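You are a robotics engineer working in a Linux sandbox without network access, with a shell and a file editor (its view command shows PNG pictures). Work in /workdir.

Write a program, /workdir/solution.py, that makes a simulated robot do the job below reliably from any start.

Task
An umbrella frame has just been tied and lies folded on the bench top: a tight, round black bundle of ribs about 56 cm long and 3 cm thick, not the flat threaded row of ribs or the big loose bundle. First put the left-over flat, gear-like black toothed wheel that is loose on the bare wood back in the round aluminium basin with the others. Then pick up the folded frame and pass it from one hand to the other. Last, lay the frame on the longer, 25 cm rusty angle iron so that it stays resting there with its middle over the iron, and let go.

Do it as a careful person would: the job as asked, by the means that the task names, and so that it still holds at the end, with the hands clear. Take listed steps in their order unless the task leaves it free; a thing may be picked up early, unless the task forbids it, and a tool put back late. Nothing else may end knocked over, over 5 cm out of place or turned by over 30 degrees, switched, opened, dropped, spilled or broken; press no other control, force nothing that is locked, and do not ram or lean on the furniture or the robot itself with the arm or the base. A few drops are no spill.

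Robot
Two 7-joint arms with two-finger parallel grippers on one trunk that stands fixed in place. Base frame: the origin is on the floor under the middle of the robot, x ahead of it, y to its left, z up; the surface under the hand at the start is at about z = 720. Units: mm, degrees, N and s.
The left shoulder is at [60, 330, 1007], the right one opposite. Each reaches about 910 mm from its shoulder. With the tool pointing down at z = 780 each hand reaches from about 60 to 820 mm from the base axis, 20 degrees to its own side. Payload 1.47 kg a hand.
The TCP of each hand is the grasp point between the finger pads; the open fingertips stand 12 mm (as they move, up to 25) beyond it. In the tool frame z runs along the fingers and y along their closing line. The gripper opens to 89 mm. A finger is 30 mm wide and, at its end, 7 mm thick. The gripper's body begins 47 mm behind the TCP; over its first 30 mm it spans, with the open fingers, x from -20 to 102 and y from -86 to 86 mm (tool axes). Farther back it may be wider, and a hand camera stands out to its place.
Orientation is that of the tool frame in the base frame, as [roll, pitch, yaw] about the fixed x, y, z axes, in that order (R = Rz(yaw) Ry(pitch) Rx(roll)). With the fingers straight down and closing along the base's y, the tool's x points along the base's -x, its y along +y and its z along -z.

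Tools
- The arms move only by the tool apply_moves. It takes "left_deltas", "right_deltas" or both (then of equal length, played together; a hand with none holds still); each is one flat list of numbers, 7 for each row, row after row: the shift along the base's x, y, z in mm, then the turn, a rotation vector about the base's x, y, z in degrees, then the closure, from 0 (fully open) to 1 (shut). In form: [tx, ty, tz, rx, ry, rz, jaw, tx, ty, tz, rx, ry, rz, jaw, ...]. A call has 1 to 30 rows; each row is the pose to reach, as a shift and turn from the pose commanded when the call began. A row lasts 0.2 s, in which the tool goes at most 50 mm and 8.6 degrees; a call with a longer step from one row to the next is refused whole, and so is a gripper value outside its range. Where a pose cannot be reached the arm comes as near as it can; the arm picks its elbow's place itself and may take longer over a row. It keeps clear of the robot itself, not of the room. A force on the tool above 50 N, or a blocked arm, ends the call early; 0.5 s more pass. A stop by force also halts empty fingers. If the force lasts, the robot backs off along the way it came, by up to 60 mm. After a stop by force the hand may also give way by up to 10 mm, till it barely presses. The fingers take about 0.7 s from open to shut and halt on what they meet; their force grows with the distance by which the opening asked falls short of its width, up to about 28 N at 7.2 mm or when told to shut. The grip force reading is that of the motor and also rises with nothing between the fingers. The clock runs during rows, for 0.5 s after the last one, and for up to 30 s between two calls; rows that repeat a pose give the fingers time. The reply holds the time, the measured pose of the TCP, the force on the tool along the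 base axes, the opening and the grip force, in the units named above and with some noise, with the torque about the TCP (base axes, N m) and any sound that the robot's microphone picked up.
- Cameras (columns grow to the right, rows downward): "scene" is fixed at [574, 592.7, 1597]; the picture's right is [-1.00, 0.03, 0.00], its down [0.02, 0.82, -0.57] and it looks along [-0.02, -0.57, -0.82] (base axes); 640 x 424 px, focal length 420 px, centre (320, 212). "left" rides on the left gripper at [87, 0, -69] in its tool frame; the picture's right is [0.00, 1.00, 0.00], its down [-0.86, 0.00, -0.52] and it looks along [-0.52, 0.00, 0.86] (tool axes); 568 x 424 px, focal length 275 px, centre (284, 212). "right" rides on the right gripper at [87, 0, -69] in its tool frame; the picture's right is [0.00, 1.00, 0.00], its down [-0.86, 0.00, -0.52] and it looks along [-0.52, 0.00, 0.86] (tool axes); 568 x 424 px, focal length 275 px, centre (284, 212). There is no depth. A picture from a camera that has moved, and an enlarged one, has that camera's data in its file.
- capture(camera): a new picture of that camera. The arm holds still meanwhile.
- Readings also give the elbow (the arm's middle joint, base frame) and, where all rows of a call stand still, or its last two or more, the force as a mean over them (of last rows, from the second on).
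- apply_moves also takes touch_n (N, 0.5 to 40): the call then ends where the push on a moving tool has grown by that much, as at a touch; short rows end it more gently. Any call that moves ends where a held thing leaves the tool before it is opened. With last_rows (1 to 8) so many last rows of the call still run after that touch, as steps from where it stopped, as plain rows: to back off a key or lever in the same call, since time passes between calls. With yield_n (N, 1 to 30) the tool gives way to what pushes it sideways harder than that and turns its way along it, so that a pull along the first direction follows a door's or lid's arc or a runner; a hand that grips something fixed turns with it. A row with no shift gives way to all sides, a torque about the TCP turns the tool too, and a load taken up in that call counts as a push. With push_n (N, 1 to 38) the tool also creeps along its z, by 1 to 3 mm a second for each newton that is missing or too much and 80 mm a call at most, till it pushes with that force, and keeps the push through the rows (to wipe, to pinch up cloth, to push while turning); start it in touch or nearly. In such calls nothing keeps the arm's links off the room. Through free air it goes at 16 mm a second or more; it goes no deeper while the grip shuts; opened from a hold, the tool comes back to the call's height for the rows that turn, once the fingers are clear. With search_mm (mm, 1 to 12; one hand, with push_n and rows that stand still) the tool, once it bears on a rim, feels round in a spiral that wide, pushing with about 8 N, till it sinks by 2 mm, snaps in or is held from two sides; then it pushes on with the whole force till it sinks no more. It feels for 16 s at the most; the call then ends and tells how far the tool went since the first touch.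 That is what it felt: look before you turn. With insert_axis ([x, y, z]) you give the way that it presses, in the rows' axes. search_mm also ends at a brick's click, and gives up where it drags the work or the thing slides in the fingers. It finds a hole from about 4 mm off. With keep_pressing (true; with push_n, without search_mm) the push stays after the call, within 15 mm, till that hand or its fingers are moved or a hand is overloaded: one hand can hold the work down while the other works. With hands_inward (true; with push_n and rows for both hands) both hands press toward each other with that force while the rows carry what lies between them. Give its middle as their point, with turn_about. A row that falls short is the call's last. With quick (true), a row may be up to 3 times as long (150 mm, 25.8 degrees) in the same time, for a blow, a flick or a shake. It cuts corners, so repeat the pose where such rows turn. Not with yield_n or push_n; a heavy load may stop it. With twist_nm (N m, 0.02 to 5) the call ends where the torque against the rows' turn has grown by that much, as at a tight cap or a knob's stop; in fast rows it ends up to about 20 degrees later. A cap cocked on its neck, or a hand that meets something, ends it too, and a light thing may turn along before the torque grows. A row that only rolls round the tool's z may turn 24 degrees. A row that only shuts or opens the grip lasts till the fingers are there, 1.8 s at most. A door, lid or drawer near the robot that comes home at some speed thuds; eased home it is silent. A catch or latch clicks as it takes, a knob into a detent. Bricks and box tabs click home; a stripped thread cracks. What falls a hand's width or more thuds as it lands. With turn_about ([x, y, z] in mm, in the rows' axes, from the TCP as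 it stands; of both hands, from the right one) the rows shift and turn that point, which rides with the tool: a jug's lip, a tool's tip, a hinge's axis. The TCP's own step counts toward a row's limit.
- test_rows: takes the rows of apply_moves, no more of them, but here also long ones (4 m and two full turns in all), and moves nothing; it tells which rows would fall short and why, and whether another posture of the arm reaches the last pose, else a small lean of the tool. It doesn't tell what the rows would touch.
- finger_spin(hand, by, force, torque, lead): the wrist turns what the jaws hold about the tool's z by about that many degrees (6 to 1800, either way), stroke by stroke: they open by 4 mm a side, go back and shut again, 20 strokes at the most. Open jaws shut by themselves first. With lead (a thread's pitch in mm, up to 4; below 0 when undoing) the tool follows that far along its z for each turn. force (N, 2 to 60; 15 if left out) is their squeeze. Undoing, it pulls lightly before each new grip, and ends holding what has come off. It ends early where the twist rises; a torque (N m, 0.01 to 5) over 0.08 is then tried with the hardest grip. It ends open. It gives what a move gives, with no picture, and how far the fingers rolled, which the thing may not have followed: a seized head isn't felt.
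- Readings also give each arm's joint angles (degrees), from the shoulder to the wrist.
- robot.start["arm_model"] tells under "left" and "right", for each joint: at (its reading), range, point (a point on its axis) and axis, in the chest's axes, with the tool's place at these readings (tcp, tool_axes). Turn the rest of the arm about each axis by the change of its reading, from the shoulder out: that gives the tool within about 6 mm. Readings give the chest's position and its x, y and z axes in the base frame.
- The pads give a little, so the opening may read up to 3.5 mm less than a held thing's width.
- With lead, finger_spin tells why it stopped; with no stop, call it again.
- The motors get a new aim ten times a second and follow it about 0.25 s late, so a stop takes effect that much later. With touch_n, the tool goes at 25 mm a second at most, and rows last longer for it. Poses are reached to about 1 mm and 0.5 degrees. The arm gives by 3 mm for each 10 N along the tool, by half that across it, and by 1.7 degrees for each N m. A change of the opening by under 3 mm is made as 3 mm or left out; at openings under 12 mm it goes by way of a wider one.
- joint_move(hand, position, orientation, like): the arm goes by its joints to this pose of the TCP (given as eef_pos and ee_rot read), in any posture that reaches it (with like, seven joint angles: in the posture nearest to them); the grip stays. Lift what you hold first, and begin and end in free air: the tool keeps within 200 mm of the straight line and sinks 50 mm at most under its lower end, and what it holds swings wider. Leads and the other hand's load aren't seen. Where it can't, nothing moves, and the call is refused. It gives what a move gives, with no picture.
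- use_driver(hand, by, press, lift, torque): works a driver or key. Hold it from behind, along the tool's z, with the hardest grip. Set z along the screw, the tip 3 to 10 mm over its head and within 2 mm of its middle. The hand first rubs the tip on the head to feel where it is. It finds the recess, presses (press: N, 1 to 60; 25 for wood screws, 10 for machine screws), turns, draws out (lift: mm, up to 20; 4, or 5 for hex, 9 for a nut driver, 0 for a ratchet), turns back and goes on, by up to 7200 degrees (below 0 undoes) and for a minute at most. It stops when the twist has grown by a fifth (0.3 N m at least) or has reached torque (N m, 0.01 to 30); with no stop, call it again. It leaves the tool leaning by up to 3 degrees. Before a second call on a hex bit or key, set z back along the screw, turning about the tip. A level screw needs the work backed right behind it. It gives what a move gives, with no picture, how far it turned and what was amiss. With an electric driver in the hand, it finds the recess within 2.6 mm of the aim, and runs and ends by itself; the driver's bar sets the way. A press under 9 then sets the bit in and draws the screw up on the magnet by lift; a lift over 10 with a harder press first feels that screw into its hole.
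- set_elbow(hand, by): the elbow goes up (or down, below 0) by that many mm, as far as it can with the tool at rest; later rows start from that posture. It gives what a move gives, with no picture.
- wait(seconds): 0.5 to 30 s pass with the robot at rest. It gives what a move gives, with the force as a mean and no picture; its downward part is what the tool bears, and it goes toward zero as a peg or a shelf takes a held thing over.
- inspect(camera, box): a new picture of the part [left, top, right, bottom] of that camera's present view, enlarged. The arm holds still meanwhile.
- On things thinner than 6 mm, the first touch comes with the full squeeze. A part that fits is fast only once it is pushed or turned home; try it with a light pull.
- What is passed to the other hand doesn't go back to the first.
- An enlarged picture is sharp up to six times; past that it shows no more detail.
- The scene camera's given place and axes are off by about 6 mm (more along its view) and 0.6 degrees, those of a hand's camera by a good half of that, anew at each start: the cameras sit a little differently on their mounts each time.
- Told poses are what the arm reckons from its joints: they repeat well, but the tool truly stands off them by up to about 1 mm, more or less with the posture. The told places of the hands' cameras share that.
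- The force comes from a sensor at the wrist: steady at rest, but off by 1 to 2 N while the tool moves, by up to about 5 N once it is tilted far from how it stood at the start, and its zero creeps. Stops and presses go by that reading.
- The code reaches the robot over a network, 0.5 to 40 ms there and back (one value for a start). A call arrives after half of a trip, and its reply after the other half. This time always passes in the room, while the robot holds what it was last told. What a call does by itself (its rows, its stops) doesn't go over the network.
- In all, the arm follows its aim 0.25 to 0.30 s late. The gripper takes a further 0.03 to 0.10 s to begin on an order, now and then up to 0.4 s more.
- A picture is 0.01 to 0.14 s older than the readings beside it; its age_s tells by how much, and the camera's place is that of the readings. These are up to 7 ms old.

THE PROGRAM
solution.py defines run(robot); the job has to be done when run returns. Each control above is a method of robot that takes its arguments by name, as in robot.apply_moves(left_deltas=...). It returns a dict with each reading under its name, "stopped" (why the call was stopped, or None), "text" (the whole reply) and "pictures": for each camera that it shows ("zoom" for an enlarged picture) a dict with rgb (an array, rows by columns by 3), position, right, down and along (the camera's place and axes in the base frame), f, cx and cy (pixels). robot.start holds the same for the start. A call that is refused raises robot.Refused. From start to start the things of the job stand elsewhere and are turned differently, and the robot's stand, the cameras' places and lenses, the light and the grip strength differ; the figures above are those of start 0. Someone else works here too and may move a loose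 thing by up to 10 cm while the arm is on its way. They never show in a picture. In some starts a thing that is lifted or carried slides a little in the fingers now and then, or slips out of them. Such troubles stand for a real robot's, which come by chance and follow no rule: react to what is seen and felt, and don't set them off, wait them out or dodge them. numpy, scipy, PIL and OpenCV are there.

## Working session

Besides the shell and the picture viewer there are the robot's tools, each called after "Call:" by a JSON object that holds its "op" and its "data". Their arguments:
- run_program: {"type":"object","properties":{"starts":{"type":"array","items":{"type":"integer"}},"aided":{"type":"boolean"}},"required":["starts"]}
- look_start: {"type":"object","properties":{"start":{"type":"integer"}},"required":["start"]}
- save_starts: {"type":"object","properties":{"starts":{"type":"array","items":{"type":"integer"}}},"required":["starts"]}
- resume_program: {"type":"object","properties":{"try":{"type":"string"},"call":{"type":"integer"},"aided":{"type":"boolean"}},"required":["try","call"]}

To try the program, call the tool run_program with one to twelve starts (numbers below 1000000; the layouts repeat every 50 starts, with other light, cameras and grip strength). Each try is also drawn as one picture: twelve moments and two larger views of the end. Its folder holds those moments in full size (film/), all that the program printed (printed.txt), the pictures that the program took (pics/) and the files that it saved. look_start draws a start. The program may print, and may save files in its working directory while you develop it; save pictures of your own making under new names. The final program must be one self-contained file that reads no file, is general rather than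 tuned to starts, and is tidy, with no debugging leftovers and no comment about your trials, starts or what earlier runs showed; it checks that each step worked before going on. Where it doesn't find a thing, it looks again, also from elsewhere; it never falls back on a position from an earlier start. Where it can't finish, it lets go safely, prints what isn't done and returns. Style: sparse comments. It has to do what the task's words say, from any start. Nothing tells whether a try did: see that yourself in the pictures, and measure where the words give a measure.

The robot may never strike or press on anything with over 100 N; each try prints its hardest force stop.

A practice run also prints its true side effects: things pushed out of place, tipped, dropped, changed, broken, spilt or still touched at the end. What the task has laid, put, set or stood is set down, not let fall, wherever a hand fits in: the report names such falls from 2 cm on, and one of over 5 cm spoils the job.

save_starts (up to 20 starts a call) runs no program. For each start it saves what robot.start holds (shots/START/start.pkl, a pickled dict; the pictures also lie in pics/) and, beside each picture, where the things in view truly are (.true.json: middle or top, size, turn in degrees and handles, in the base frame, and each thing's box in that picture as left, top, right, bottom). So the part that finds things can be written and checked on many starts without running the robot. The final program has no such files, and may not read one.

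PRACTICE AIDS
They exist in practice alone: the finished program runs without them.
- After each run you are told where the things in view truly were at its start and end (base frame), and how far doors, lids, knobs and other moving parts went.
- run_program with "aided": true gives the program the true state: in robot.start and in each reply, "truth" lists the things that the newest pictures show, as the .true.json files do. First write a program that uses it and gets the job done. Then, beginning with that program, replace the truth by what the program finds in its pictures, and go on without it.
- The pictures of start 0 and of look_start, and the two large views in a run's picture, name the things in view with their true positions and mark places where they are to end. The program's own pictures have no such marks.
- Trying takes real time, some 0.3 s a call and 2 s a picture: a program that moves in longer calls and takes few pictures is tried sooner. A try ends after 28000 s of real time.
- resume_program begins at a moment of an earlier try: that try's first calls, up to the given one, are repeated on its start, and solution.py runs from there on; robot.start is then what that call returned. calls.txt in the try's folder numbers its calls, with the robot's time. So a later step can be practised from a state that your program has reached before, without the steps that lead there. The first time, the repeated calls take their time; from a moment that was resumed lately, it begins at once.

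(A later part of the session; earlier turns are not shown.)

```bash
cd /workdir && sed -n 1,420p solution.py
```

```text
"""Put the loose wheel in the basin, hand the folded frame over and lay it across the angle iron."""
from collections import namedtuple
from contextlib import suppress

import cv2
import numpy as np
from scipy.optimize import least_squares, minimize
from scipy.spatial.transform import Rotation

BENCH = 720.0
WHEEL_R, WHEEL_H = 12.0, 13.0
BASIN_R, BASIN_H, HEAP_H = 160.0, 60.0, 52.0
FRAME_HALF, FRAME_R = 280.0, 13.0
IRON_HALF, IRON_H = 120.5, 28.0
AREA = (140.0, 1160.0, -860.0, 660.0)
SIGHT_ERROR = 3.0
UP = np.array([0.0, 0.0, 1.0])

Rod = namedtuple("Rod", "middle axis")
Pose = namedtuple("Pose", "point axes")
Sighting = namedtuple("Sighting", "rod length bounded")


class Failure(Exception):
    pass


def unit(v):
    return v / np.linalg.norm(v)


def heading(yaw, rise=0.0):
    yaw, rise = np.radians([yaw, rise])
    return np.array([np.cos(yaw) * np.cos(rise), np.sin(yaw) * np.cos(rise), np.sin(rise)])


def bearing(v):
    return float(np.degrees(np.arctan2(v[1], v[0])))


def elevation(v):
    return float(np.degrees(np.arcsin(np.clip(unit(v)[2], -1, 1))))


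def wrap(angle):
    return (angle + 180.0) % 360.0 - 180.0


def flat_distance(a, b):
    return np.linalg.norm(np.asarray(a)[..., :2] - np.asarray(b)[..., :2], axis=-1)


def rod_distance(points, rod, half):
    """Distance in plan from points to a rod's centre line."""
    offset = np.asarray(points)[..., :2] - rod.middle[:2]
    way = unit(rod.axis[:2])
    along = np.clip(offset @ way, -half, half)
    return np.linalg.norm(offset - along[..., None] * way, axis=-1)


def fingertip(opening):
    """How far the fingertips stand beyond the TCP; they swing on 55 mm links."""
    return np.sqrt(55.0 ** 2 - (opening / 2 - 9.0) ** 2) - 30.0


# ---------------------------------------------------------------- seeing

def plane(height, cell, area=AREA):
    x, y = np.meshgrid(np.arange(area[0], area[1], cell), np.arange(area[2], area[3], cell), indexing="ij")
    return np.dstack([x, y, np.full(x.shape, BENCH + height)])


def around(point, reach):
    return point[0] - reach, point[0] + reach, point[1] - reach, point[1] + reach


def ring(inner, outer):
    n = int(np.ceil(outer))
    r = np.hypot(*np.mgrid[-n:n + 1, -n:n + 1])
    return ((r >= inner) & (r <= outer)).astype(np.float32)


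def mean_under(kernel, value, weight, least):
    """Weighted mean under a sliding kernel; it fades where less than `least` of the kernel is seen."""
    kernel = kernel / kernel.sum()
    total, seen = (cv2.filter2D(m.astype(np.float32), -1, kernel, borderType=cv2.BORDER_CONSTANT)
                   for m in (value * weight, weight))
    return total / np.maximum(seen, least)


def peak(score):
    return np.unravel_index(np.argmax(score), score.shape)


class View:
    """A picture as maps: tone is 1 on wood, about 0.5 on rusty iron and 0 on black or grey things."""

    WOOD_WARMTH = 0.55

    def __init__(self, picture, pose, opening, wood=None):
        self.position = np.asarray(picture["position"], float)
        self.axes = np.array([picture["right"], picture["down"], picture["along"]], float)
        self.f, self.centre = picture["f"], np.array([picture["cx"], picture["cy"]]) - 0.5
        rgb = cv2.GaussianBlur(picture["rgb"].astype(np.float32), (0, 0), 0.8) + 4.0
        self.clear = np.ones(rgb.shape[:2], np.float32)
        self.hide_fingers(pose, opening)
        warmth = np.log(rgb[..., 0] / rgb[..., 2])
        redness = np.log(rgb[..., 0] / rgb[..., 1])
        light = rgb.mean(axis=2)
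        self.wood = wood or self.wood_colour(warmth, redness, light)
        self.tone = 1 + (warmth - self.wood[0]) / self.WOOD_WARMTH
        self.redness = redness - self.wood[1]
        self.light = light / self.wood[2]
        self.colour = (np.abs(self.tone) * self.light).astype(np.float32)

    def wood_colour(self, warmth, redness, light):
        points = plane(0, 8, (300, 850, -550, 100))
        seen = self.sample(self.clear, points) > 0.99
        warmth, redness, light = (self.sample(m, points)[seen] for m in (warmth, redness, light))
        warm = warmth > np.percentile(warmth, 85) - 0.2
        pale = warm & (light >= np.percentile(light[warm], 70))
        return tuple(float(np.median(m[pale])) for m in (warmth, redness, light))

    def hide_fingers(self, pose, opening):
        tip = fingertip(opening) + 3
        for side in (-1, 1):
            corners = [(x, side * (opening / 2 + y), z) for x in (-18, 18)
                       for y, z in ((-2, tip), (10, tip), (-2, -45), (45, -45))]
            outline = cv2.convexHull(self.pixels(pose.point + np.array(corners) @ pose.axes.T).astype(np.int32))
            cv2.fillConvexPoly(self.clear, outline, 0.0)

    def pixels(self, points):
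        local = (points - self.position) @ self.axes.T
        pixels = self.centre + self.f * local[..., :2] / np.maximum(local[..., 2:], 1e-3)
        return np.clip(pixels, -9000, 9000).astype(np.float32)

    def sample(self, image, points):
        pixels = self.pixels(points)
        return cv2.remap(image, pixels[..., 0], pixels[..., 1], cv2.INTER_LINEAR)

    def thin_black(self, points, cell):
        """How fully narrow black things cover the coloured ground, and where that can be told."""
        seen = self.sample(self.clear, points) > 0.99
        colour = self.sample(self.colour, points) * seen
        disc = ring(0, 24 / cell).astype(np.uint8)
        ground = cv2.morphologyEx(cv2.blur(colour, (3, 3)), cv2.MORPH_CLOSE, disc)
        known = seen & (ground > 0.2 * self.sample(self.light, points).clip(0.6, None))
        cover = np.clip((1 - colour / np.maximum(ground, 1e-3) - 0.15) / 0.65, 0, 1)
        return cover * known, known.astype(np.float32)

    def bare(self, points):
        """Where the top is plainly bare: pale or red-stained wood, or blue cloth."""
        tone, redness, light = (self.sample(m, points) for m in (self.tone, self.redness, self.light))
        wood = (tone > 0.68) & (tone < 1.6) & (redness > -0.1) & ((light > 0.5) | (redness > 0.05))
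        cloth = (tone < -0.6) & (light > 0.3)
        steep = flat_distance(points, self.position) < 1.6 * (self.position[2] - BENCH)
        return (wood | cloth) & steep & (self.sample(self.clear, points) > 0.99)

    def behind(self, solids, points, cell):
        """The cells of a level plane that convex solids, given by their corners, hide from this camera."""
        hidden = np.zeros(points.shape[:2], np.uint8)
        for corners in solids:
            rays = corners - self.position
            cast = self.position + rays * (points[0, 0, 2] - self.position[2]) / np.minimum(rays[:, 2:], -5)
            cells = np.rint((cast - points[0, 0])[:, 1::-1] / cell).astype(np.int32)
            cv2.fillConvexPoly(hidden, cv2.convexHull(cells), 1)
        return hidden > 0

    def iron_evidence(self):
        """+1 on what looks like rusty iron, -1 on wood, 0 on whatever may hide either."""
        tone = cv2.GaussianBlur(self.tone, (0, 0), 0.8)
        evidence = np.interp(tone, [0.12, 0.28, 0.6, 0.82], [0, 1, 1, -1])
        return (evidence * self.clear * (self.light > 0.25)).astype(np.float32)


def best_bar(value, cell, length, width, margin, contrast):
    """Score, cell and yaw of the bar-shaped patch of a plan map that stands out most from its margin."""
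    reach = int((length / 2 + 60) / cell)
    x, y = np.mgrid[-reach:reach + 1, -reach:reach + 1] * cell
    best = (-np.inf, None, None)
    for yaw in np.arange(0, 180, 3.0):
        c, s, _ = heading(yaw)
        beyond, beside = np.abs(x * c + y * s) - length / 2, np.abs(y * c - x * s) - width / 2
        inside = (beyond <= 0) & (beside <= 0)
        flanks = (beyond <= 0) & (beside >= margin[0]) & (beside <= margin[1])
        ends = (beside <= 0) & (beyond >= margin[0]) & (beyond <= 2 * margin[1])
        kernel = inside / inside.sum() - contrast[0] * flanks / flanks.sum() - contrast[1] * ends / ends.sum()
        score = cv2.filter2D(value.astype(np.float32), -1, kernel.astype(np.float32), borderType=cv2.BORDER_CONSTANT)
        at = peak(score)
        if score[at] > best[0]:
            best = (float(score[at]), at, yaw)
    return best


def find_basin(views, near=None):
    """The middle of the bright rim round the dark heap; near a known place, part of the rim will do."""
    cell = 4.0
    points = plane(BASIN_H, cell, AREA if near is None else around(near, 2 * BASIN_R))
    rim, heap = ring(148 / cell, 158 / cell), ring(0, 125 / cell)
    total, count = 0, 0
    for view in views:
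        seen = view.sample(view.clear, points)
        grey = np.abs(view.sample(view.tone, points)) < 0.45
        light = view.sample(view.light, points)
        total = total + np.stack([grey & (light > 0.75), grey & (light < 0.6)]) * seen
        count = count + seen
    shares, seen = total / np.maximum(count, 1e-3), np.minimum(count, 1)
    least = 0.5 if near is None else 0.25
    score = mean_under(rim, shares[0], seen, least) * mean_under(heap, shares[1], seen, least)
    at = peak(score)
    return points[at] if score[at] > (0.3 if near is None else 0.45) else None


def find_hollows(views, basin):
    """Spots on the heap as (height round the spot, spot), from the level at which the pictures agree best."""
    def blur(image):
        return cv2.GaussianBlur(image, (0, 0), 2.5)

    cell, levels = 1.5, np.arange(30, 75, 1.5)
    images, agreement, seen = [np.log(view.light) for view in views], [], True
    for level in levels:
        points = plane(level, cell, around(basin, 130))
        seen = seen & np.all([view.sample(view.clear, points) > 0.99 for view in views], axis=0)
        detail = np.array([plan - blur(plan) for plan in map(View.sample, views, images, [points] * len(views))])
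        agreement.append(blur(detail.mean(axis=0) ** 2) / (blur((detail ** 2).mean(axis=0)) + 1e-5))
    relief = cv2.medianBlur(levels[np.argmax(agreement, axis=0)].astype(np.float32), 5)
    if not seen.any():
        return []
    relief += HEAP_H - np.median(relief[seen])
    relief[~seen] = 2 * BASIN_H
    discs = [ring(0, radius / cell) for radius in (WHEEL_R, 2 * WHEEL_R)]
    height = np.mean([cv2.dilate(relief, disc.astype(np.uint8)) + cv2.filter2D(relief, -1, disc / disc.sum())
                      for disc in discs], axis=0) / 2
    height, points = height[::3, ::3], points[::3, ::3]
    inside = (flat_distance(points, basin) < 100) & (height < BASIN_H)
    return list(zip(height[inside], points[inside]))


def find_wheels(view, bench, area=AREA, cell=2.0):
    """Wheel-sized black discs with bare wood round them, as (score, middle), the best first."""
    points = plane(WHEEL_H / 2, cell, area)
    cover, known = view.thin_black(points, cell)
    tone, light = view.sample(view.tone, points), view.sample(view.light, points)
    # In the basin's shadow only the hue tells wood from black.
    shade = flat_distance(points, bench.basin) < BASIN_R + 10
    cover = np.where(shade, np.clip((0.75 - tone) / 0.4, 0, 1), cover)
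    rim = shade & (light > 0.45) & (tone < 0.75)
    seen = (view.sample(view.clear, points) > 0.99) & ~rim & ~view.behind(bench.solids(), points, cell)
    disc, halo = ring(0, 11 / cell), ring(19 / cell, 28 / cell)
    open_ground = np.maximum(known, shade) * (1 - cover) * (tone > 0.3) * (tone < 1.7)
    score = mean_under(disc, cover, seen, 0.9) * mean_under(halo, open_ground, seen, 0.5) ** 2
    found = []
    for _ in range(4):
        at = peak(score)
        if score[at] < 0.3:
            break
        middle = points[at]
        for _ in range(3):
            weight = cover * seen * (flat_distance(points, middle) < 18)
            middle = np.tensordot(weight, points, 2) / weight.sum()
        found.append((float(score[at]), middle))
        score[flat_distance(points, middle) < 40] = 0
    return found


def find_iron(views, near=None):
    """The angle iron's ridge, from a fit of its two faces to the pictures."""
    cell = 4.0
    area = AREA if near is None else around(near, 280)
    points = plane(IRON_H / 3, cell, area)
    maps = [view.iron_evidence() for view in views]
    evidence = np.array([view.sample(m, points) for view, m in zip(views, maps)])
    evidence = evidence.sum(axis=0) / np.maximum(np.abs(evidence).sum(axis=0), 1)
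    score, at, yaw = best_bar(evidence, cell, 2 * IRON_HALF, 44, (16, 28), (0.25, 0.25))
    if score < (1.1 if near is None else 0.9):
        return None
    along, across = np.meshgrid(np.linspace(-IRON_HALF, IRON_HALF, 121), np.linspace(-27.5, 27.5, 28))

    def misfit(pose):
        axis, side = heading(pose[2]), heading(pose[2] + 90)
        middle = np.array([pose[0], pose[1], BENCH + IRON_H])
        faces = middle + along[..., None] * axis + across[..., None] * side - np.abs(across)[..., None] * UP
        normals = np.sign(across)[..., None] * side + UP
        total = 0.0
        for view, image in zip(views, maps):
            sight = view.position - middle
            facing = np.maximum(normals @ unit(sight), 0)
            total -= (view.sample(image, faces) * facing).mean() * 1e6 / (sight @ sight) / SIGHT_ERROR
        return total

    pose = np.array([*points[at][:2], yaw])
    for step in (8.0, 3.0):
        simplex = np.vstack([pose, pose + np.diag([step, step, step / 3])])
        pose = minimize(misfit, pose, method="Nelder-Mead",
                        options={"initial_simplex": simplex, "xatol": 0.1, "fatol": 1e-3}).x
    return Rod(np.array([pose[0], pose[1], BENCH + IRON_H]), heading(pose[2]))


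def trace_frame(view, guess, leeway):
    """Two points on the frame's line in one picture, and those of its ends that show."""
    cell = 2.0
    side = unit(np.cross(guess.axis, guess.middle - view.position))
    along, across = np.arange(-440, 441, cell), np.arange(-leeway - 50, leeway + 51, cell)

    def strip(shift, slope, across):
        offsets = across[None, :] + shift + slope * along[:, None]
        return guess.middle + along[:, None, None] * guess.axis + offsets[..., None] * side

    cover, _ = view.thin_black(strip(0, 0, across), cell)
    ridge = np.float32([[-1] * 4 + [0] * 4 + [1] * 9 + [0] * 4 + [-1] * 4]) / 9
    bars = cv2.filter2D(cover.astype(np.float32), -1, ridge)
    rows = np.flatnonzero(np.abs(along) <= FRAME_HALF)
    shift, slope = np.meshgrid(np.arange(-leeway, leeway + 1, cell), np.arange(-leeway, leeway + 1, 4.0) / FRAME_HALF)
    columns = np.rint((shift[..., None] + slope[..., None] * along[rows] - across[0]) / cell).astype(int)
    at = peak(bars[rows, columns.clip(0, len(across) - 1)].sum(axis=-1))
    shift, slope = shift[at], slope[at]
    across = np.arange(-50, 51, cell)
    core, flanks = np.abs(across) <= 18, (np.abs(across) > 20) & (np.abs(across) < 30)
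    for _ in range(2):
        cover, known = view.thin_black(strip(shift, slope, across), cell)
        width = cover[:, core].sum(axis=1) * cell
        visible = known[:, np.abs(across) <= 20].min(axis=1) > 0
        solid = visible & (width > 13) & (cover[:, flanks].mean(axis=1) < 0.25)
        if solid.sum() * cell < 70:
            return None
        centres = (cover[solid][:, core] @ across[core]) * cell / width[solid]
        more_slope, more_shift = np.polyfit(along[solid], centres, 1)
        shift, slope = shift + more_shift, slope + more_slope
    section = np.median(cover[solid], axis=0)
    if (section > section.max() / 2).sum() * cell > 2.4 * FRAME_R:
        return None
    line = strip(shift, slope, np.zeros(1))[:, 0]
    filled = cv2.blur(cover[:, np.abs(across) <= 4].mean(axis=1, keepdims=True), (1, 3))[:, 0] > 0.4
    on_wood = visible & (view.sample(view.tone, strip(shift, slope, across[core])).min(axis=1) > -0.35)
    fits = np.convolve(visible * np.where(filled, 1.0, -1.0), np.ones(len(rows)), "same") - np.abs(along) / 50
    ends = {}
    for sign in (-1, 1):
        beyond = sign * (along - along[np.argmax(fits)]) - FRAME_HALF
        for k in np.flatnonzero((np.abs(beyond) <= 20) & (np.abs(along) < along[-10]))[::-sign]:
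            inner, outer = k - sign * np.arange(36), k + sign * np.arange(1, 9)
            if filled[k] and solid[inner].mean() > 0.55 and not filled[outer].any():
                if on_wood[k - 9:k + 9].all():
                    ends[sign] = line[k] + sign * guess.axis * cell / 2
                break
    return line[np.flatnonzero(solid)[[0, -1]]], ends


def fit_frame(views, guess, prior, leeway=40):
    """The frame in space from its traces; prior(rod) gives scaled residuals of what else is known."""
    rod = guess
    for _ in range(2):
        traces = [(view, trace_frame(view, rod, leeway)) for view in views]
        traces = [(view, *trace) for view, trace in traces if trace]
        if not traces:
            return None
        stations = [(point - rod.middle) @ rod.axis for _, line, _ in traces for point in line]
        whole = abs(np.ptp(stations) - 2 * FRAME_HALF) < 30
        halfway = rod.middle + (min(stations) + max(stations)) / 2 * rod.axis

        def residuals(p):
            trial = Rod(p[:3], heading(p[3], p[4]))
            out = [*prior(trial), *(trial.middle - guess.middle) / 300]
            out.append(whole * (trial.middle - halfway) @ trial.axis / 20)
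            for view, line, ends in traces:
                normal = unit(np.cross(trial.axis, trial.middle - view.position))
                out += [(point - trial.middle) @ normal / SIGHT_ERROR for point in line]
                for sign, point in ends.items():
                    end = trial.middle + sign * FRAME_HALF * trial.axis - view.position
                    out.append(end @ np.cross(normal, unit(point - view.position)) / (1.5 * SIGHT_ERROR))
            return out

        p = least_squares(residuals, [*rod.middle, bearing(rod.axis), elevation(rod.axis)],
                          loss="soft_l1", x_scale=[1, 1, 1, 0.2, 0.2]).x
        rod, leeway = Rod(p[:3], heading(p[3], p[4])), 24
    return Sighting(rod, sum(np.linalg.norm(line[1] - line[0]) for _, line, _ in traces),
                    whole or any(ends for _, _, ends in traces))


def over_ridge(rod, iron):
    """Where the rod crosses the iron's ridge in plan: the distances from the middle of each, or None."""
    ways = np.array([rod.axis[:2], -iron.axis[:2]]).T
    if abs(np.linalg.det(ways)) < 0.1:
        return None
    on_rod, on_iron = np.linalg.solve(ways, (iron.middle - rod.middle)[:2])
    return (on_rod, on_iron) if abs(on_rod) < FRAME_HALF and abs(on_iron) < IRON_HALF else None


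def find_frame(views, iron):
    """The frame where it lies: flat on the bench, across the iron or propped on something else."""
    def low(rod):
        return [(rod.middle[2] + end * rod.axis[2] - BENCH - 2 * FRAME_R) / 40 for end in (-FRAME_HALF, FRAME_HALF)]

    def end_down(rod):
        return [(rod.middle[2] - FRAME_HALF * abs(rod.axis[2]) - BENCH - FRAME_R) / 2]

    def flat(rod):
        return end_down(rod) + [rod.axis[2] * FRAME_HALF]

    def on_ridge(rod):
        normal = unit(np.cross(rod.axis, iron.axis))
        return end_down(rod) + [((rod.middle - iron.middle) @ normal * np.sign(normal[2]) - FRAME_R) / 2]

    cell = 4.0
    points = plane(2 * FRAME_R, cell)
    sightings = []
    for view in views:
        score, at, yaw = best_bar(view.thin_black(points, cell)[0], cell, 2 * FRAME_HALF, 18, (8, 17), (1, 0))
        sighting = fit_frame(views, Rod(points[at], heading(yaw)), low) if score > 0.25 else None
        if sighting and sighting.bounded and sighting.length > 350 and abs(elevation(sighting.rod.axis)) < 16:
            sightings.append(sighting)
    if not sightings:
        return None
    rod = max(sightings, key=lambda found: found.length).rod
    if iron is not None and over_ridge(rod, iron):
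        prior = on_ridge
    else:
        prior = flat if abs(elevation(rod.axis)) < 5 else end_down
    sighting = fit_frame(views, rod, prior, leeway=24)
    return sighting.rod if sighting else rod
```

```bash
cd /workdir && sed -n 420,880p solution.py
```

```text
# ---------------------------------------------------------------- planning

SHOULDERS = {"left": np.array([60.0, 330.0, 1007.0]), "right": np.array([60.0, -330.0, 1007.0])}
SIDE = {"left": 1, "right": -1}
OTHER = {"left": "right", "right": "left"}
REACH = 626.0
WHEEL_OPENING, FRAME_OPENING = 46.0, 48.0
GRIP_OFFSET, GRIP_DEPTH = 70.0, 2.0
OVERHANG, HEAP_GAP = 9.0, 5.0
LEANS = (0, -8, 8, -16, 16, -23, 23, -30, 30)
RIM_LEAN = 50


def tool(yaw, pitch=0.0, roll=0.0):
    return Rotation.from_euler("xyz", [180 + roll, pitch, yaw], degrees=True).as_matrix()


def shifted(pose, by):
    return Pose(pose.point + by, pose.axes)


def raised(pose, by):
    return shifted(pose, by * UP)


def stretch(hand, pose):
    """Distance from the shoulder to the wrist."""
    arm = pose.point - 247 * pose.axes[:, 2] - SHOULDERS[hand]
    along = arm @ pose.axes[:, 2]
    return float(np.hypot(along, np.sqrt(max(arm @ arm - along ** 2, 0)) - 76))


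def drawn_in(hand, pose, reach):
    inward = heading(bearing(SHOULDERS[hand] - pose.point))
    return shifted(pose, max(stretch(hand, pose) - reach, 0) * inward)


def twist(hand, pose):
    """Roughly the last joint's angle; its dead zone is where the camera side faces the shoulder."""
    return wrap(bearing(pose.axes[:, 0]) - bearing(pose.point - SHOULDERS[hand]))


def lookout(hand, place):
    """A pose at this place with the camera looking ahead, as far as the wrist allows."""
    point = np.array(place, float)
    outward = bearing(point - SHOULDERS[hand])
    return Pose(point, tool(outward - SIDE[hand] * min(180 + SIDE[hand] * outward, 160)))


def hand_outline(pose, opening):
    """Points on the underside of the fingers, the body and the camera."""
    tip, half = fingertip(opening), opening / 2
    points = [(x, side * y, z) for x in (-15, 0, 15) for side in (-1, 1)
              for y, z in ((half, tip), (half + 7, tip), (half + 14, tip - 18), (half + 28, -15), (half + 42, -47))]
    points += [(x, y, -47) for x in (60, 102) for y in (-20, 20)]
    return pose.point + np.array(points) @ pose.axes.T


def frame_outline(rod):
    """Points on the frame's underside, with a margin."""
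    stations = np.linspace(-FRAME_HALF - 12, FRAME_HALF + 12, 40)[:, None]
    side = heading(bearing(rod.axis) + 90)
    return np.vstack([rod.middle + stations * rod.axis + across * side for across in (-20, 0, 20)]) - FRAME_R * UP


def lowest_tip(pose, opening):
    corners = [(x, side * (opening / 2 + 3), fingertip(opening)) for x in (-15, 15) for side in (-1, 1)]
    return float((pose.point + np.array(corners) @ pose.axes.T)[:, 2].min())


def to_tool(rod, pose):
    axis = rod.axis @ pose.axes
    return Rod((rod.middle - pose.point) @ pose.axes, -axis if axis[0] > 0 else axis)


def from_tool(grip, pose):
    return Rod(pose.point + pose.axes @ grip.middle, pose.axes @ grip.axis)


def holding_pose(grip, rod, roll=0.0):
    """The hand's pose that puts a held frame at rod, whose axis points from the hand to the middle."""
    own = unit(np.cross([0, 0, 1], -grip.axis))
    level = Rotation.from_rotvec(rod.axis * roll, degrees=True).apply(unit(np.cross(UP, rod.axis)))
    axes = (np.array([rod.axis, level, np.cross(rod.axis, level)]).T
            @ np.array([grip.axis, own, np.cross(grip.axis, own)]))
    return Pose(rod.middle - axes @ grip.middle, axes)


def gripping_pose(rod, offset, pitch=0.0, roll=0.0):
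    """The hand's pose round the frame, offset from its middle against its axis, clear of the bench."""
    axis = heading(180, 0) @ Rotation.from_euler("y", pitch, degrees=True).as_matrix()
    pose = holding_pose(Rod(np.array([0, 0, GRIP_DEPTH]) + offset * axis, axis), rod, roll)
    short = BENCH + 2 - min(lowest_tip(pose, width) for width in (2 * FRAME_R, FRAME_OPENING))
    return shifted(pose, max(short, 0) / pose.axes[2, 2] * pose.axes[:, 2])


class Bench:
    """What stands on the bench, as heights with sloping skirts."""

    CELL, SLOPE, CLUTTER = 4.0, 2.0, 55.0

    def __init__(self):
        self.points = plane(0, self.CELL)
        self.flat = np.zeros(self.points.shape[:2], bool)
        self.clutter, self.front = None, None
        self.basin = self.frame = self.iron = None

    def chart(self, views, wheel=None):
        for view in views:
            self.flat |= view.bare(self.points)
        for rod, half, radius in ((self.frame, FRAME_HALF, 28), (self.iron, IRON_HALF, 46)):
            if rod is not None:
                self.flat |= rod_distance(self.points, rod, half) < radius
        if wheel is not None:
            self.flat |= flat_distance(self.points, wheel) < 24
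        flat = cv2.morphologyEx(self.flat.astype(np.uint8), cv2.MORPH_CLOSE, np.ones((2, 2), np.uint8))
        first = int(np.argmax(flat.sum(axis=1) * self.CELL > 300))
        self.front = self.points[first, 0, 0]
        flat[:first + 2] = 1
        gap = cv2.distanceTransform(flat, cv2.DIST_L2, 5) * self.CELL
        self.clutter = np.maximum(self.CLUTTER - 1.5 * self.SLOPE * gap, 0)

    def solids(self):
        """The corners of the basin, the frame and the iron."""
        circle = np.array([heading(angle) for angle in range(0, 360, 10)])
        solids = [np.vstack([self.basin + BASIN_R * circle, self.basin + (BASIN_R - 50) * circle - BASIN_H * UP])]
        for rod, half, section in ((self.frame, FRAME_HALF, (FRAME_R + 2) * circle[:, :2]),
                                   (self.iron, IRON_HALF, [(0, 2), (-30, -IRON_H), (30, -IRON_H)])):
            if rod is not None:
                across = np.array(section) @ [heading(bearing(rod.axis) + 90), UP]
                solids.append(np.vstack([rod.middle + end * rod.axis + across for end in (-half - 3, half + 3)]))
        return solids

    def height(self, points, frame=True, iron=True):
        cells = np.rint((points[:, :2] - [AREA[0], AREA[2]]) / self.CELL).astype(int)
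        heights = [self.clutter[tuple(cells.clip(0, np.array(self.clutter.shape) - 1).T)],
                   np.where(points[:, 0] < self.front, 25.0, 0.0)]
        shapes = [(300, flat_distance(points, shoulder) - 85, 10) for shoulder in SHOULDERS.values()]
        shapes += [(300, points[:, 0] - 80, 10), (BASIN_H + 8, flat_distance(points, self.basin) - BASIN_R, 3)]
        if frame and self.frame is not None:
            rise = (points[:, :2] - self.frame.middle[:2]) @ self.frame.axis[:2] * self.frame.axis[2]
            top = self.frame.middle[2] + rise + FRAME_R - BENCH
            shapes.append((top, rod_distance(points, self.frame, FRAME_HALF) - FRAME_R, 3.5))
        if iron and self.iron is not None:
            shapes.append((IRON_H + 2, rod_distance(points, self.iron, IRON_HALF), 1))
        heights += [top - slope * np.maximum(distance, 0) for top, distance, slope in shapes]
        return BENCH + np.max(heights, axis=0)

    def intrusion(self, points, **things):
        depth = np.maximum(self.height(points, **things) - points[:, 2], 0)
        return float(depth.max() + 2 * depth.mean())


def strain(hand, pose):
    """A cost for poses near the end of the arm's reach or of the wrist's turn, or under the other arm."""
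    far = max(stretch(hand, pose), stretch(hand, raised(pose, 60))) - REACH
    across = max(380 - flat_distance(pose.point, SHOULDERS[OTHER[hand]]), 0)
    turned = max(abs(twist(hand, pose)) - 150, 0)
    return (max(far + 25, 0) / 25) ** 2 + 2 * max(far, 0) + (turned / 12) ** 2 + (across / 40) ** 2


def least_cost(options):
    return min((option[0] for option in options), default=np.inf)


def pinch_pose(point, yaw, pitch, aside=0.0):
    """The fingers round a wheel that rests at this point; leaning fingers take it with their lower corners."""
    pose = Pose(point, tool(yaw, pitch))
    corner = np.sign(pitch) * np.interp(abs(pitch), [0, 16, 30], [0, 7, 10])
    tip = (aside + corner) * heading(yaw) + fingertip(2 * WHEEL_R) * pose.axes[:, 2]
    return Pose(point - tip * [1, 1, 0] + (point[2] + 1.5 - lowest_tip(pose, 2 * WHEEL_R)) * UP, pose.axes)


def top_grasps(bench, hand, point):
    """(cost, pose, None) for ways to pinch the wheel from above; the hand leans only so that both tips stay level."""
    options = []
    for yaw in range(-180, 180, 10):
        for pitch, aside in [(pitch, 0) for pitch in LEANS] + [(0, aside) for aside in (-8, -5, 5, 8)]:
            pose = pinch_pose(point, yaw, pitch, aside)
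            outline = hand_outline(pose, WHEEL_OPENING)
            if (flat_distance(outline, bench.basin)[outline[:, 2] < BENCH + BASIN_H] > BASIN_R).all():
                cost = strain(hand, pose) + (pitch / 14) ** 2 + (pitch / 23) ** 4 + (aside / 6) ** 2
                options.append((cost + bench.intrusion(outline) / 2, pose, None))
    return options


def peering_pose(pose, outward):
    return shifted(pose, 150 * unit(outward) + 65 * UP)


def rim_grasps(bench, hand, point):
    """(cost, pose, outward) for ways to reach in under the basin's rim with the camera side up."""
    options = []
    for swing in range(-40, 41, 10):
        yaw = bearing(bench.basin - point) + swing
        pose = pinch_pose(point, yaw, -RIM_LEAN, -1)
        for distance, cost in ((80, 8), (60, 10)):
            outward = -distance * heading(yaw)
            cost += (swing / 12) ** 2 + strain(hand, pose) + strain(hand, peering_pose(pose, outward))
            options.append((cost + bench.intrusion(hand_outline(shifted(pose, outward), WHEEL_OPENING)), pose, outward))
    return options


def wheel_grasps(bench, hand, wheel):
    point = np.array([*wheel[:2], BENCH])
    at_rim = flat_distance(point, bench.basin) < BASIN_R + 25
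    return top_grasps(bench, hand, point) + (rim_grasps(bench, hand, point) if at_rim else [])


def basin_poses(bench, hand):
    """(cost, pose) for ways to set the wheel on the heap."""
    options = []
    inward = heading(bearing(SHOULDERS[hand] - bench.basin))
    for off_centre in (0, 35, 65, 90):
        spot = np.array([*bench.basin[:2], BENCH + HEAP_H]) + off_centre * inward
        for yaw in range(-180, 180, 10):
            for pitch in LEANS[:-2]:
                pose = pinch_pose(spot, yaw, pitch)
                options.append((strain(hand, pose) + (pitch / 14) ** 2 + (off_centre / 55) ** 2, pose))
    return options


def release_poses(hand, here, grip, hollows):
    """(cost, pose) for ways to hold the wheel just over a hollow of the heap, best of all level."""
    axis = here.axes @ grip.axis
    levelling = unit(np.cross(axis * axis[2] + 1e-6, UP)) * (90 - abs(elevation(axis)))
    options = []
    for share in (0, 0.5, 1):
        pose = Pose(np.zeros(3), Rotation.from_rotvec(share * levelling, degrees=True).as_matrix() @ here.axes)
        wheel = from_tool(grip, pose)
        bottom = wheel.middle[2] - WHEEL_R * np.hypot(*wheel.axis[:2]) - WHEEL_H / 2 * abs(wheel.axis[2])
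        offset = np.array([*wheel.middle[:2], min(bottom, lowest_tip(pose, 2 * WHEEL_R))])
        for height, spot in hollows:
            pose = Pose(np.array([*spot[:2], BENCH + HEAP_H + HEAP_GAP]) - offset, pose.axes)
            options.append((height + strain(hand, pose) + (90 - abs(elevation(wheel.axis))) / 5, pose))
    return options


def relay_poses(bench, hand):
    """(cost, pose) for ways to set the wheel on a free spot that the other hand reaches too."""
    options = []
    for spot in plane(0, 30, (400, 650, -200, 100)).reshape(-1, 3):
        poses = {either: pinch_pose(spot, bearing(spot - SHOULDERS[either]) + 90, 0) for either in SIDE}
        cost = sum(strain(either, pose) + bench.intrusion(hand_outline(pose, 89)) for either, pose in poses.items())
        options.append((cost, poses[hand]))
    return options


def frame_grasps(bench, hand, passing):
    """(cost, pose) for ways to take the frame where it lies."""
    options = []
    for sign in (-1, 1):
        rod = Rod(bench.frame.middle, sign * bench.frame.axis)
        for offset in GRIP_OFFSET + np.array([0, -15, 15, 35, 60, 90]):
            for pitch in (0, 8, 16):
                for roll in (0, -8, 8, -16, 16):
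                    pose = gripping_pose(rod, offset, pitch, roll)
                    cost = strain(hand, pose) + ((offset - GRIP_OFFSET) / 22) ** 2 + (pitch / 8) ** 2 + (roll / 8) ** 2
                    cost += bench.intrusion(hand_outline(pose, FRAME_OPENING), frame=False) / 3
                    if passing:
                        cost += 2 * (1 + SIDE[hand] * rod.axis[1])
                    options.append((cost, pose))
    return options


def watching_poses(hand, rod, working):
    """(cost, pose) for places from which a free hand sees the frame from the side, well off the working arm."""
    options = []
    shoulder = SHOULDERS[OTHER[hand]]
    arm = Rod((shoulder + working) / 2, working - shoulder)
    for point in plane(360, 50, (300, 700, -550, 400)).reshape(-1, 3):
        clearance = rod_distance(point, arm, flat_distance(shoulder, working) / 2)
        if clearance < 300 or (point - working)[1] * SIDE[hand] < 100:
            continue
        sight = rod.middle - point
        aslant = abs(np.cross(rod.axis, sight)[2])
        for swing in (-25, 0, 25):
            for pitch in (0, 10, 20):
                pose = Pose(point, tool(bearing(-sight) + swing, pitch))
                cost = np.linalg.norm(sight) / 100 - min(aslant, 300) / 60 + abs(swing) / 25
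                options.append((cost + strain(hand, pose) + ((66 + elevation(sight) - pitch) / 15) ** 2, pose))
    return options


def resting_rod(iron, shift, skew, way):
    """The frame across the ridge, its middle just on the side whose end lies on the bench; axis uphill."""
    rise = np.degrees(np.arcsin(IRON_H / (FRAME_HALF + OVERHANG - 10)))
    axis = heading(bearing(iron.axis) + 90 * way + skew, rise)
    return Rod(iron.middle + shift * iron.axis + FRAME_R * UP - OVERHANG * axis, axis)


def lay_options(bench, hand, grip):
    """(cost, pose, (shift, skew, way), sign, roll) for ways to lay the held frame across the iron."""
    options = []
    for shift in (0, -25, 25, -50, 50):
        for skew in range(-50, 51, 5):
            for way in (-1, 1):
                rod = resting_rod(bench.iron, shift, skew, way)
                belly = frame_outline(rod)
                cost = (skew / 25) ** 2 + (skew / 42) ** 6 + (shift / 25) ** 2
                cost += bench.intrusion(belly + 2 * UP, frame=False, iron=False) / 4
                cost += 50 * (belly[0, 0] < bench.front + 20)
                for sign in (-1, 1):
                    for roll in (0, -8, 8, -16, 16):
                        pose = holding_pose(grip, Rod(rod.middle, sign * rod.axis), roll)
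                        effort = strain(hand, pose) + (roll / 9) ** 2
                        if cost + effort < 30:
                            effort += bench.intrusion(hand_outline(pose, 40) - 2 * UP, frame=False) / 3
                        options.append((cost + effort, pose, (shift, skew, way), sign, roll))
    return options


# ---------------------------------------------------------------- moving

TRAVEL = BENCH + 170


def aloft(hand, pose):
    return drawn_in(hand, raised(pose, max(TRAVEL - pose.point[2], 0)), REACH - 10)


class Arms:
    def __init__(self, robot):
        self.robot = robot
        self.state = dict(robot.start)
        self.jaw = {hand: 1 - min(self.width(hand) / 89, 1) for hand in SIDE}
        self.first_poses = {hand: self.pose(hand) for hand in SIDE}
        self.wood = {}

    def look(self, hand):
        picture = self.robot.capture(camera=hand)["pictures"][hand]
        view = View(picture, self.pose(hand), self.width(hand), self.wood.get(hand))
        self.wood[hand] = view.wood
        return view

    def pose(self, hand):
        axes = Rotation.from_euler("xyz", self.state[hand + "_ee_rot"], degrees=True).as_matrix()
        return Pose(np.array(self.state[hand + "_eef_pos"], float), axes)

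    def width(self, hand):
        return self.state[hand + "_grip_width"]

    def is_at(self, hand, goal):
        pose = self.pose(hand)
        turn = Rotation.from_matrix(pose.axes @ goal.axes.T).magnitude()
        return np.linalg.norm(pose.point - goal.point) < 4 and np.degrees(turn) < 2.5

    def posture(self, hand, pose):
        """Joint angles for the pose with the elbow upright, or None if there are none."""
        model = self.robot.start["arm_model"][hand]
        centres, axes = np.array(model["point"]) + self.robot.start["chest position"], np.array(model["axis"])

        def misfit(angles):
            point, frame = self.first_poses[hand]
            turns = Rotation.from_rotvec(axes * (angles - model["at"])[:, None], degrees=True).as_matrix()
            for centre, turn in zip(centres[::-1], turns[::-1]):
                point, frame = centre + turn @ (point - centre), turn @ frame
            return [*(point - pose.point), *200 * (frame - pose.axes).ravel(), angles[2] / 20]

        low, high = np.array(model["range"]).T + [[3], [-3]]
        seed = [-SIDE[hand] * bearing(pose.point - SHOULDERS[hand]), 20, 0, 100, 0, 60, SIDE[hand] * twist(hand, pose)]
        fit = least_squares(misfit, np.clip(seed, low + 1, high - 1), bounds=(low, high), max_nfev=40)
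        return [float(angle) for angle in fit.x] if np.linalg.norm(fit.fun) < 2 else None

    def yaw(self, hand):
        """The tool's yaw, counted on through full turns as the last joint has it."""
        pose = self.pose(hand)
        guess = bearing(pose.point - SHOULDERS[hand]) + SIDE[hand] * self.state[hand + "_joint angles"][6]
        return guess + wrap(bearing(pose.axes[:, 0]) - guess)

    @staticmethod
    def yaw_for(hand, pose, start):
        """The pose's yaw within the wrist's range; in the dead zone, on the side nearer to start."""
        centre, angle = bearing(pose.point - SHOULDERS[hand]), twist(hand, pose)
        return min((centre + angle + turn for turn in (-360, 0, 360) if abs(angle + turn) <= 188),
                   key=lambda yaw: abs(yaw - start))

    def turn_to(self, hand, pose):
        return abs(self.yaw_for(hand, pose, self.yaw(hand)) - self.yaw(hand))

    def path(self, hand, goals, step, turn):
        """Poses a row apart through the goals, eased at both ends of each leg."""
        here, yaw, poses = self.pose(hand), self.yaw(hand), []
        for goal in goals:
            angles = []
            for pose, pose_yaw in ((here, yaw), (goal, self.yaw_for(hand, goal, yaw))):
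                roll, pitch, _ = Rotation.from_matrix(pose.axes).as_euler("xyz", degrees=True)
                angles.append(np.array([pose_yaw, pitch, wrap(roll - 180)]))
            change = angles[1] - angles[0]
            rows = max(np.linalg.norm(goal.point - here.point) / step, np.abs(change).sum() / turn)
            speeds = np.ones(int(np.ceil(rows)) + 1)
            speeds[[0, -1]] = 0.5
            reach = max(REACH - 10, stretch(hand, here), stretch(hand, goal))
            for part in np.cumsum(speeds) / speeds.sum():
                pose = Pose(here.point + part * (goal.point - here.point), tool(*(angles[0] + part * change)))
                poses.append(drawn_in(hand, pose, reach))
            here, yaw = goal, angles[1][0]
        return poses

    def rows(self, hand, poses):
        here, rows, last = self.pose(hand), [], np.zeros(3)
        for pose in poses:
            turn = Rotation.from_matrix(pose.axes @ here.axes.T).as_rotvec(degrees=True)
            if np.linalg.norm(turn - last) > 180:
                turn = turn - 360 * unit(turn)
            rows += [*(pose.point - here.point), *turn, self.jaw[hand]]
            last = turn
        return {hand + "_deltas": [float(value) for value in rows]}

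    def can_follow(self, hand, poses):
        reply = self.robot.test_rows(**self.rows(hand, poses[::-int(np.ceil(len(poses) / 30))][::-1]))
        return not any("fall short" in key for key in reply)

    def follow(self, hand, poses, **limits):
        """False if the hand was stopped or fell short."""
        for first in range(0, len(poses), 30):
            self.state.update(self.robot.apply_moves(**self.rows(hand, poses[first:first + 30]), **limits))
            if self.state["stopped"] or not self.is_at(hand, poses[first:first + 30][-1]):
                return False
        return True

    def move(self, hand, *goals, opening=None, step=36.0, turn=7.0):
        if opening is not None:
            self.jaw[hand] = 1 - opening / 89
        return self.follow(hand, self.path(hand, goals, step, turn))

    def draw_back(self, hand, by, opening=None):
        here = self.pose(hand)
        self.move(hand, shifted(here, -by * here.axes[:, 2]), opening=opening, step=10)

    def feel(self, hand, goal, force, step=4.0):
        """Goes slowly toward the goal; False if a touch stopped it."""
        return self.follow(hand, self.path(hand, [goal], step, 2), touch_n=force)

    def set_fingers(self, hand, opening):
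        self.jaw[hand] = 1 - opening / 89
        self.state.update(self.robot.apply_moves(**{hand + "_deltas": [0, 0, 0, 0, 0, 0, self.jaw[hand]] * 3}))

    def swing(self, hand, goal, opening=None):
        """Goes clear of the bench, then by the joints to a goal in free air, with the elbow upright."""
        here = self.pose(hand)
        if here.point[2] < TRAVEL - 5:
            self.move(hand, aloft(hand, here))
        angles = self.posture(hand, goal)
        orientation = Rotation.from_matrix(goal.axes).as_euler("xyz", degrees=True).tolist()
        try:
            self.state.update(self.robot.joint_move(hand=hand, position=goal.point.tolist(), orientation=orientation,
                                                    **{"like": angles} if angles else {}))
        except self.robot.Refused:
            return self.move(hand, goal, opening=opening)
        if opening is not None and abs(self.width(hand) - opening) > 3:
            self.set_fingers(hand, opening)
        return self.is_at(hand, goal)

    def hover(self, hand, goal, opening=None):
        here, over = self.pose(hand), []
        if flat_distance(here.point, goal.point) > 120 or self.turn_to(hand, goal) > 30:
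            self.swing(hand, aloft(hand, goal))
        elif flat_distance(here.point, goal.point) > 20:
```

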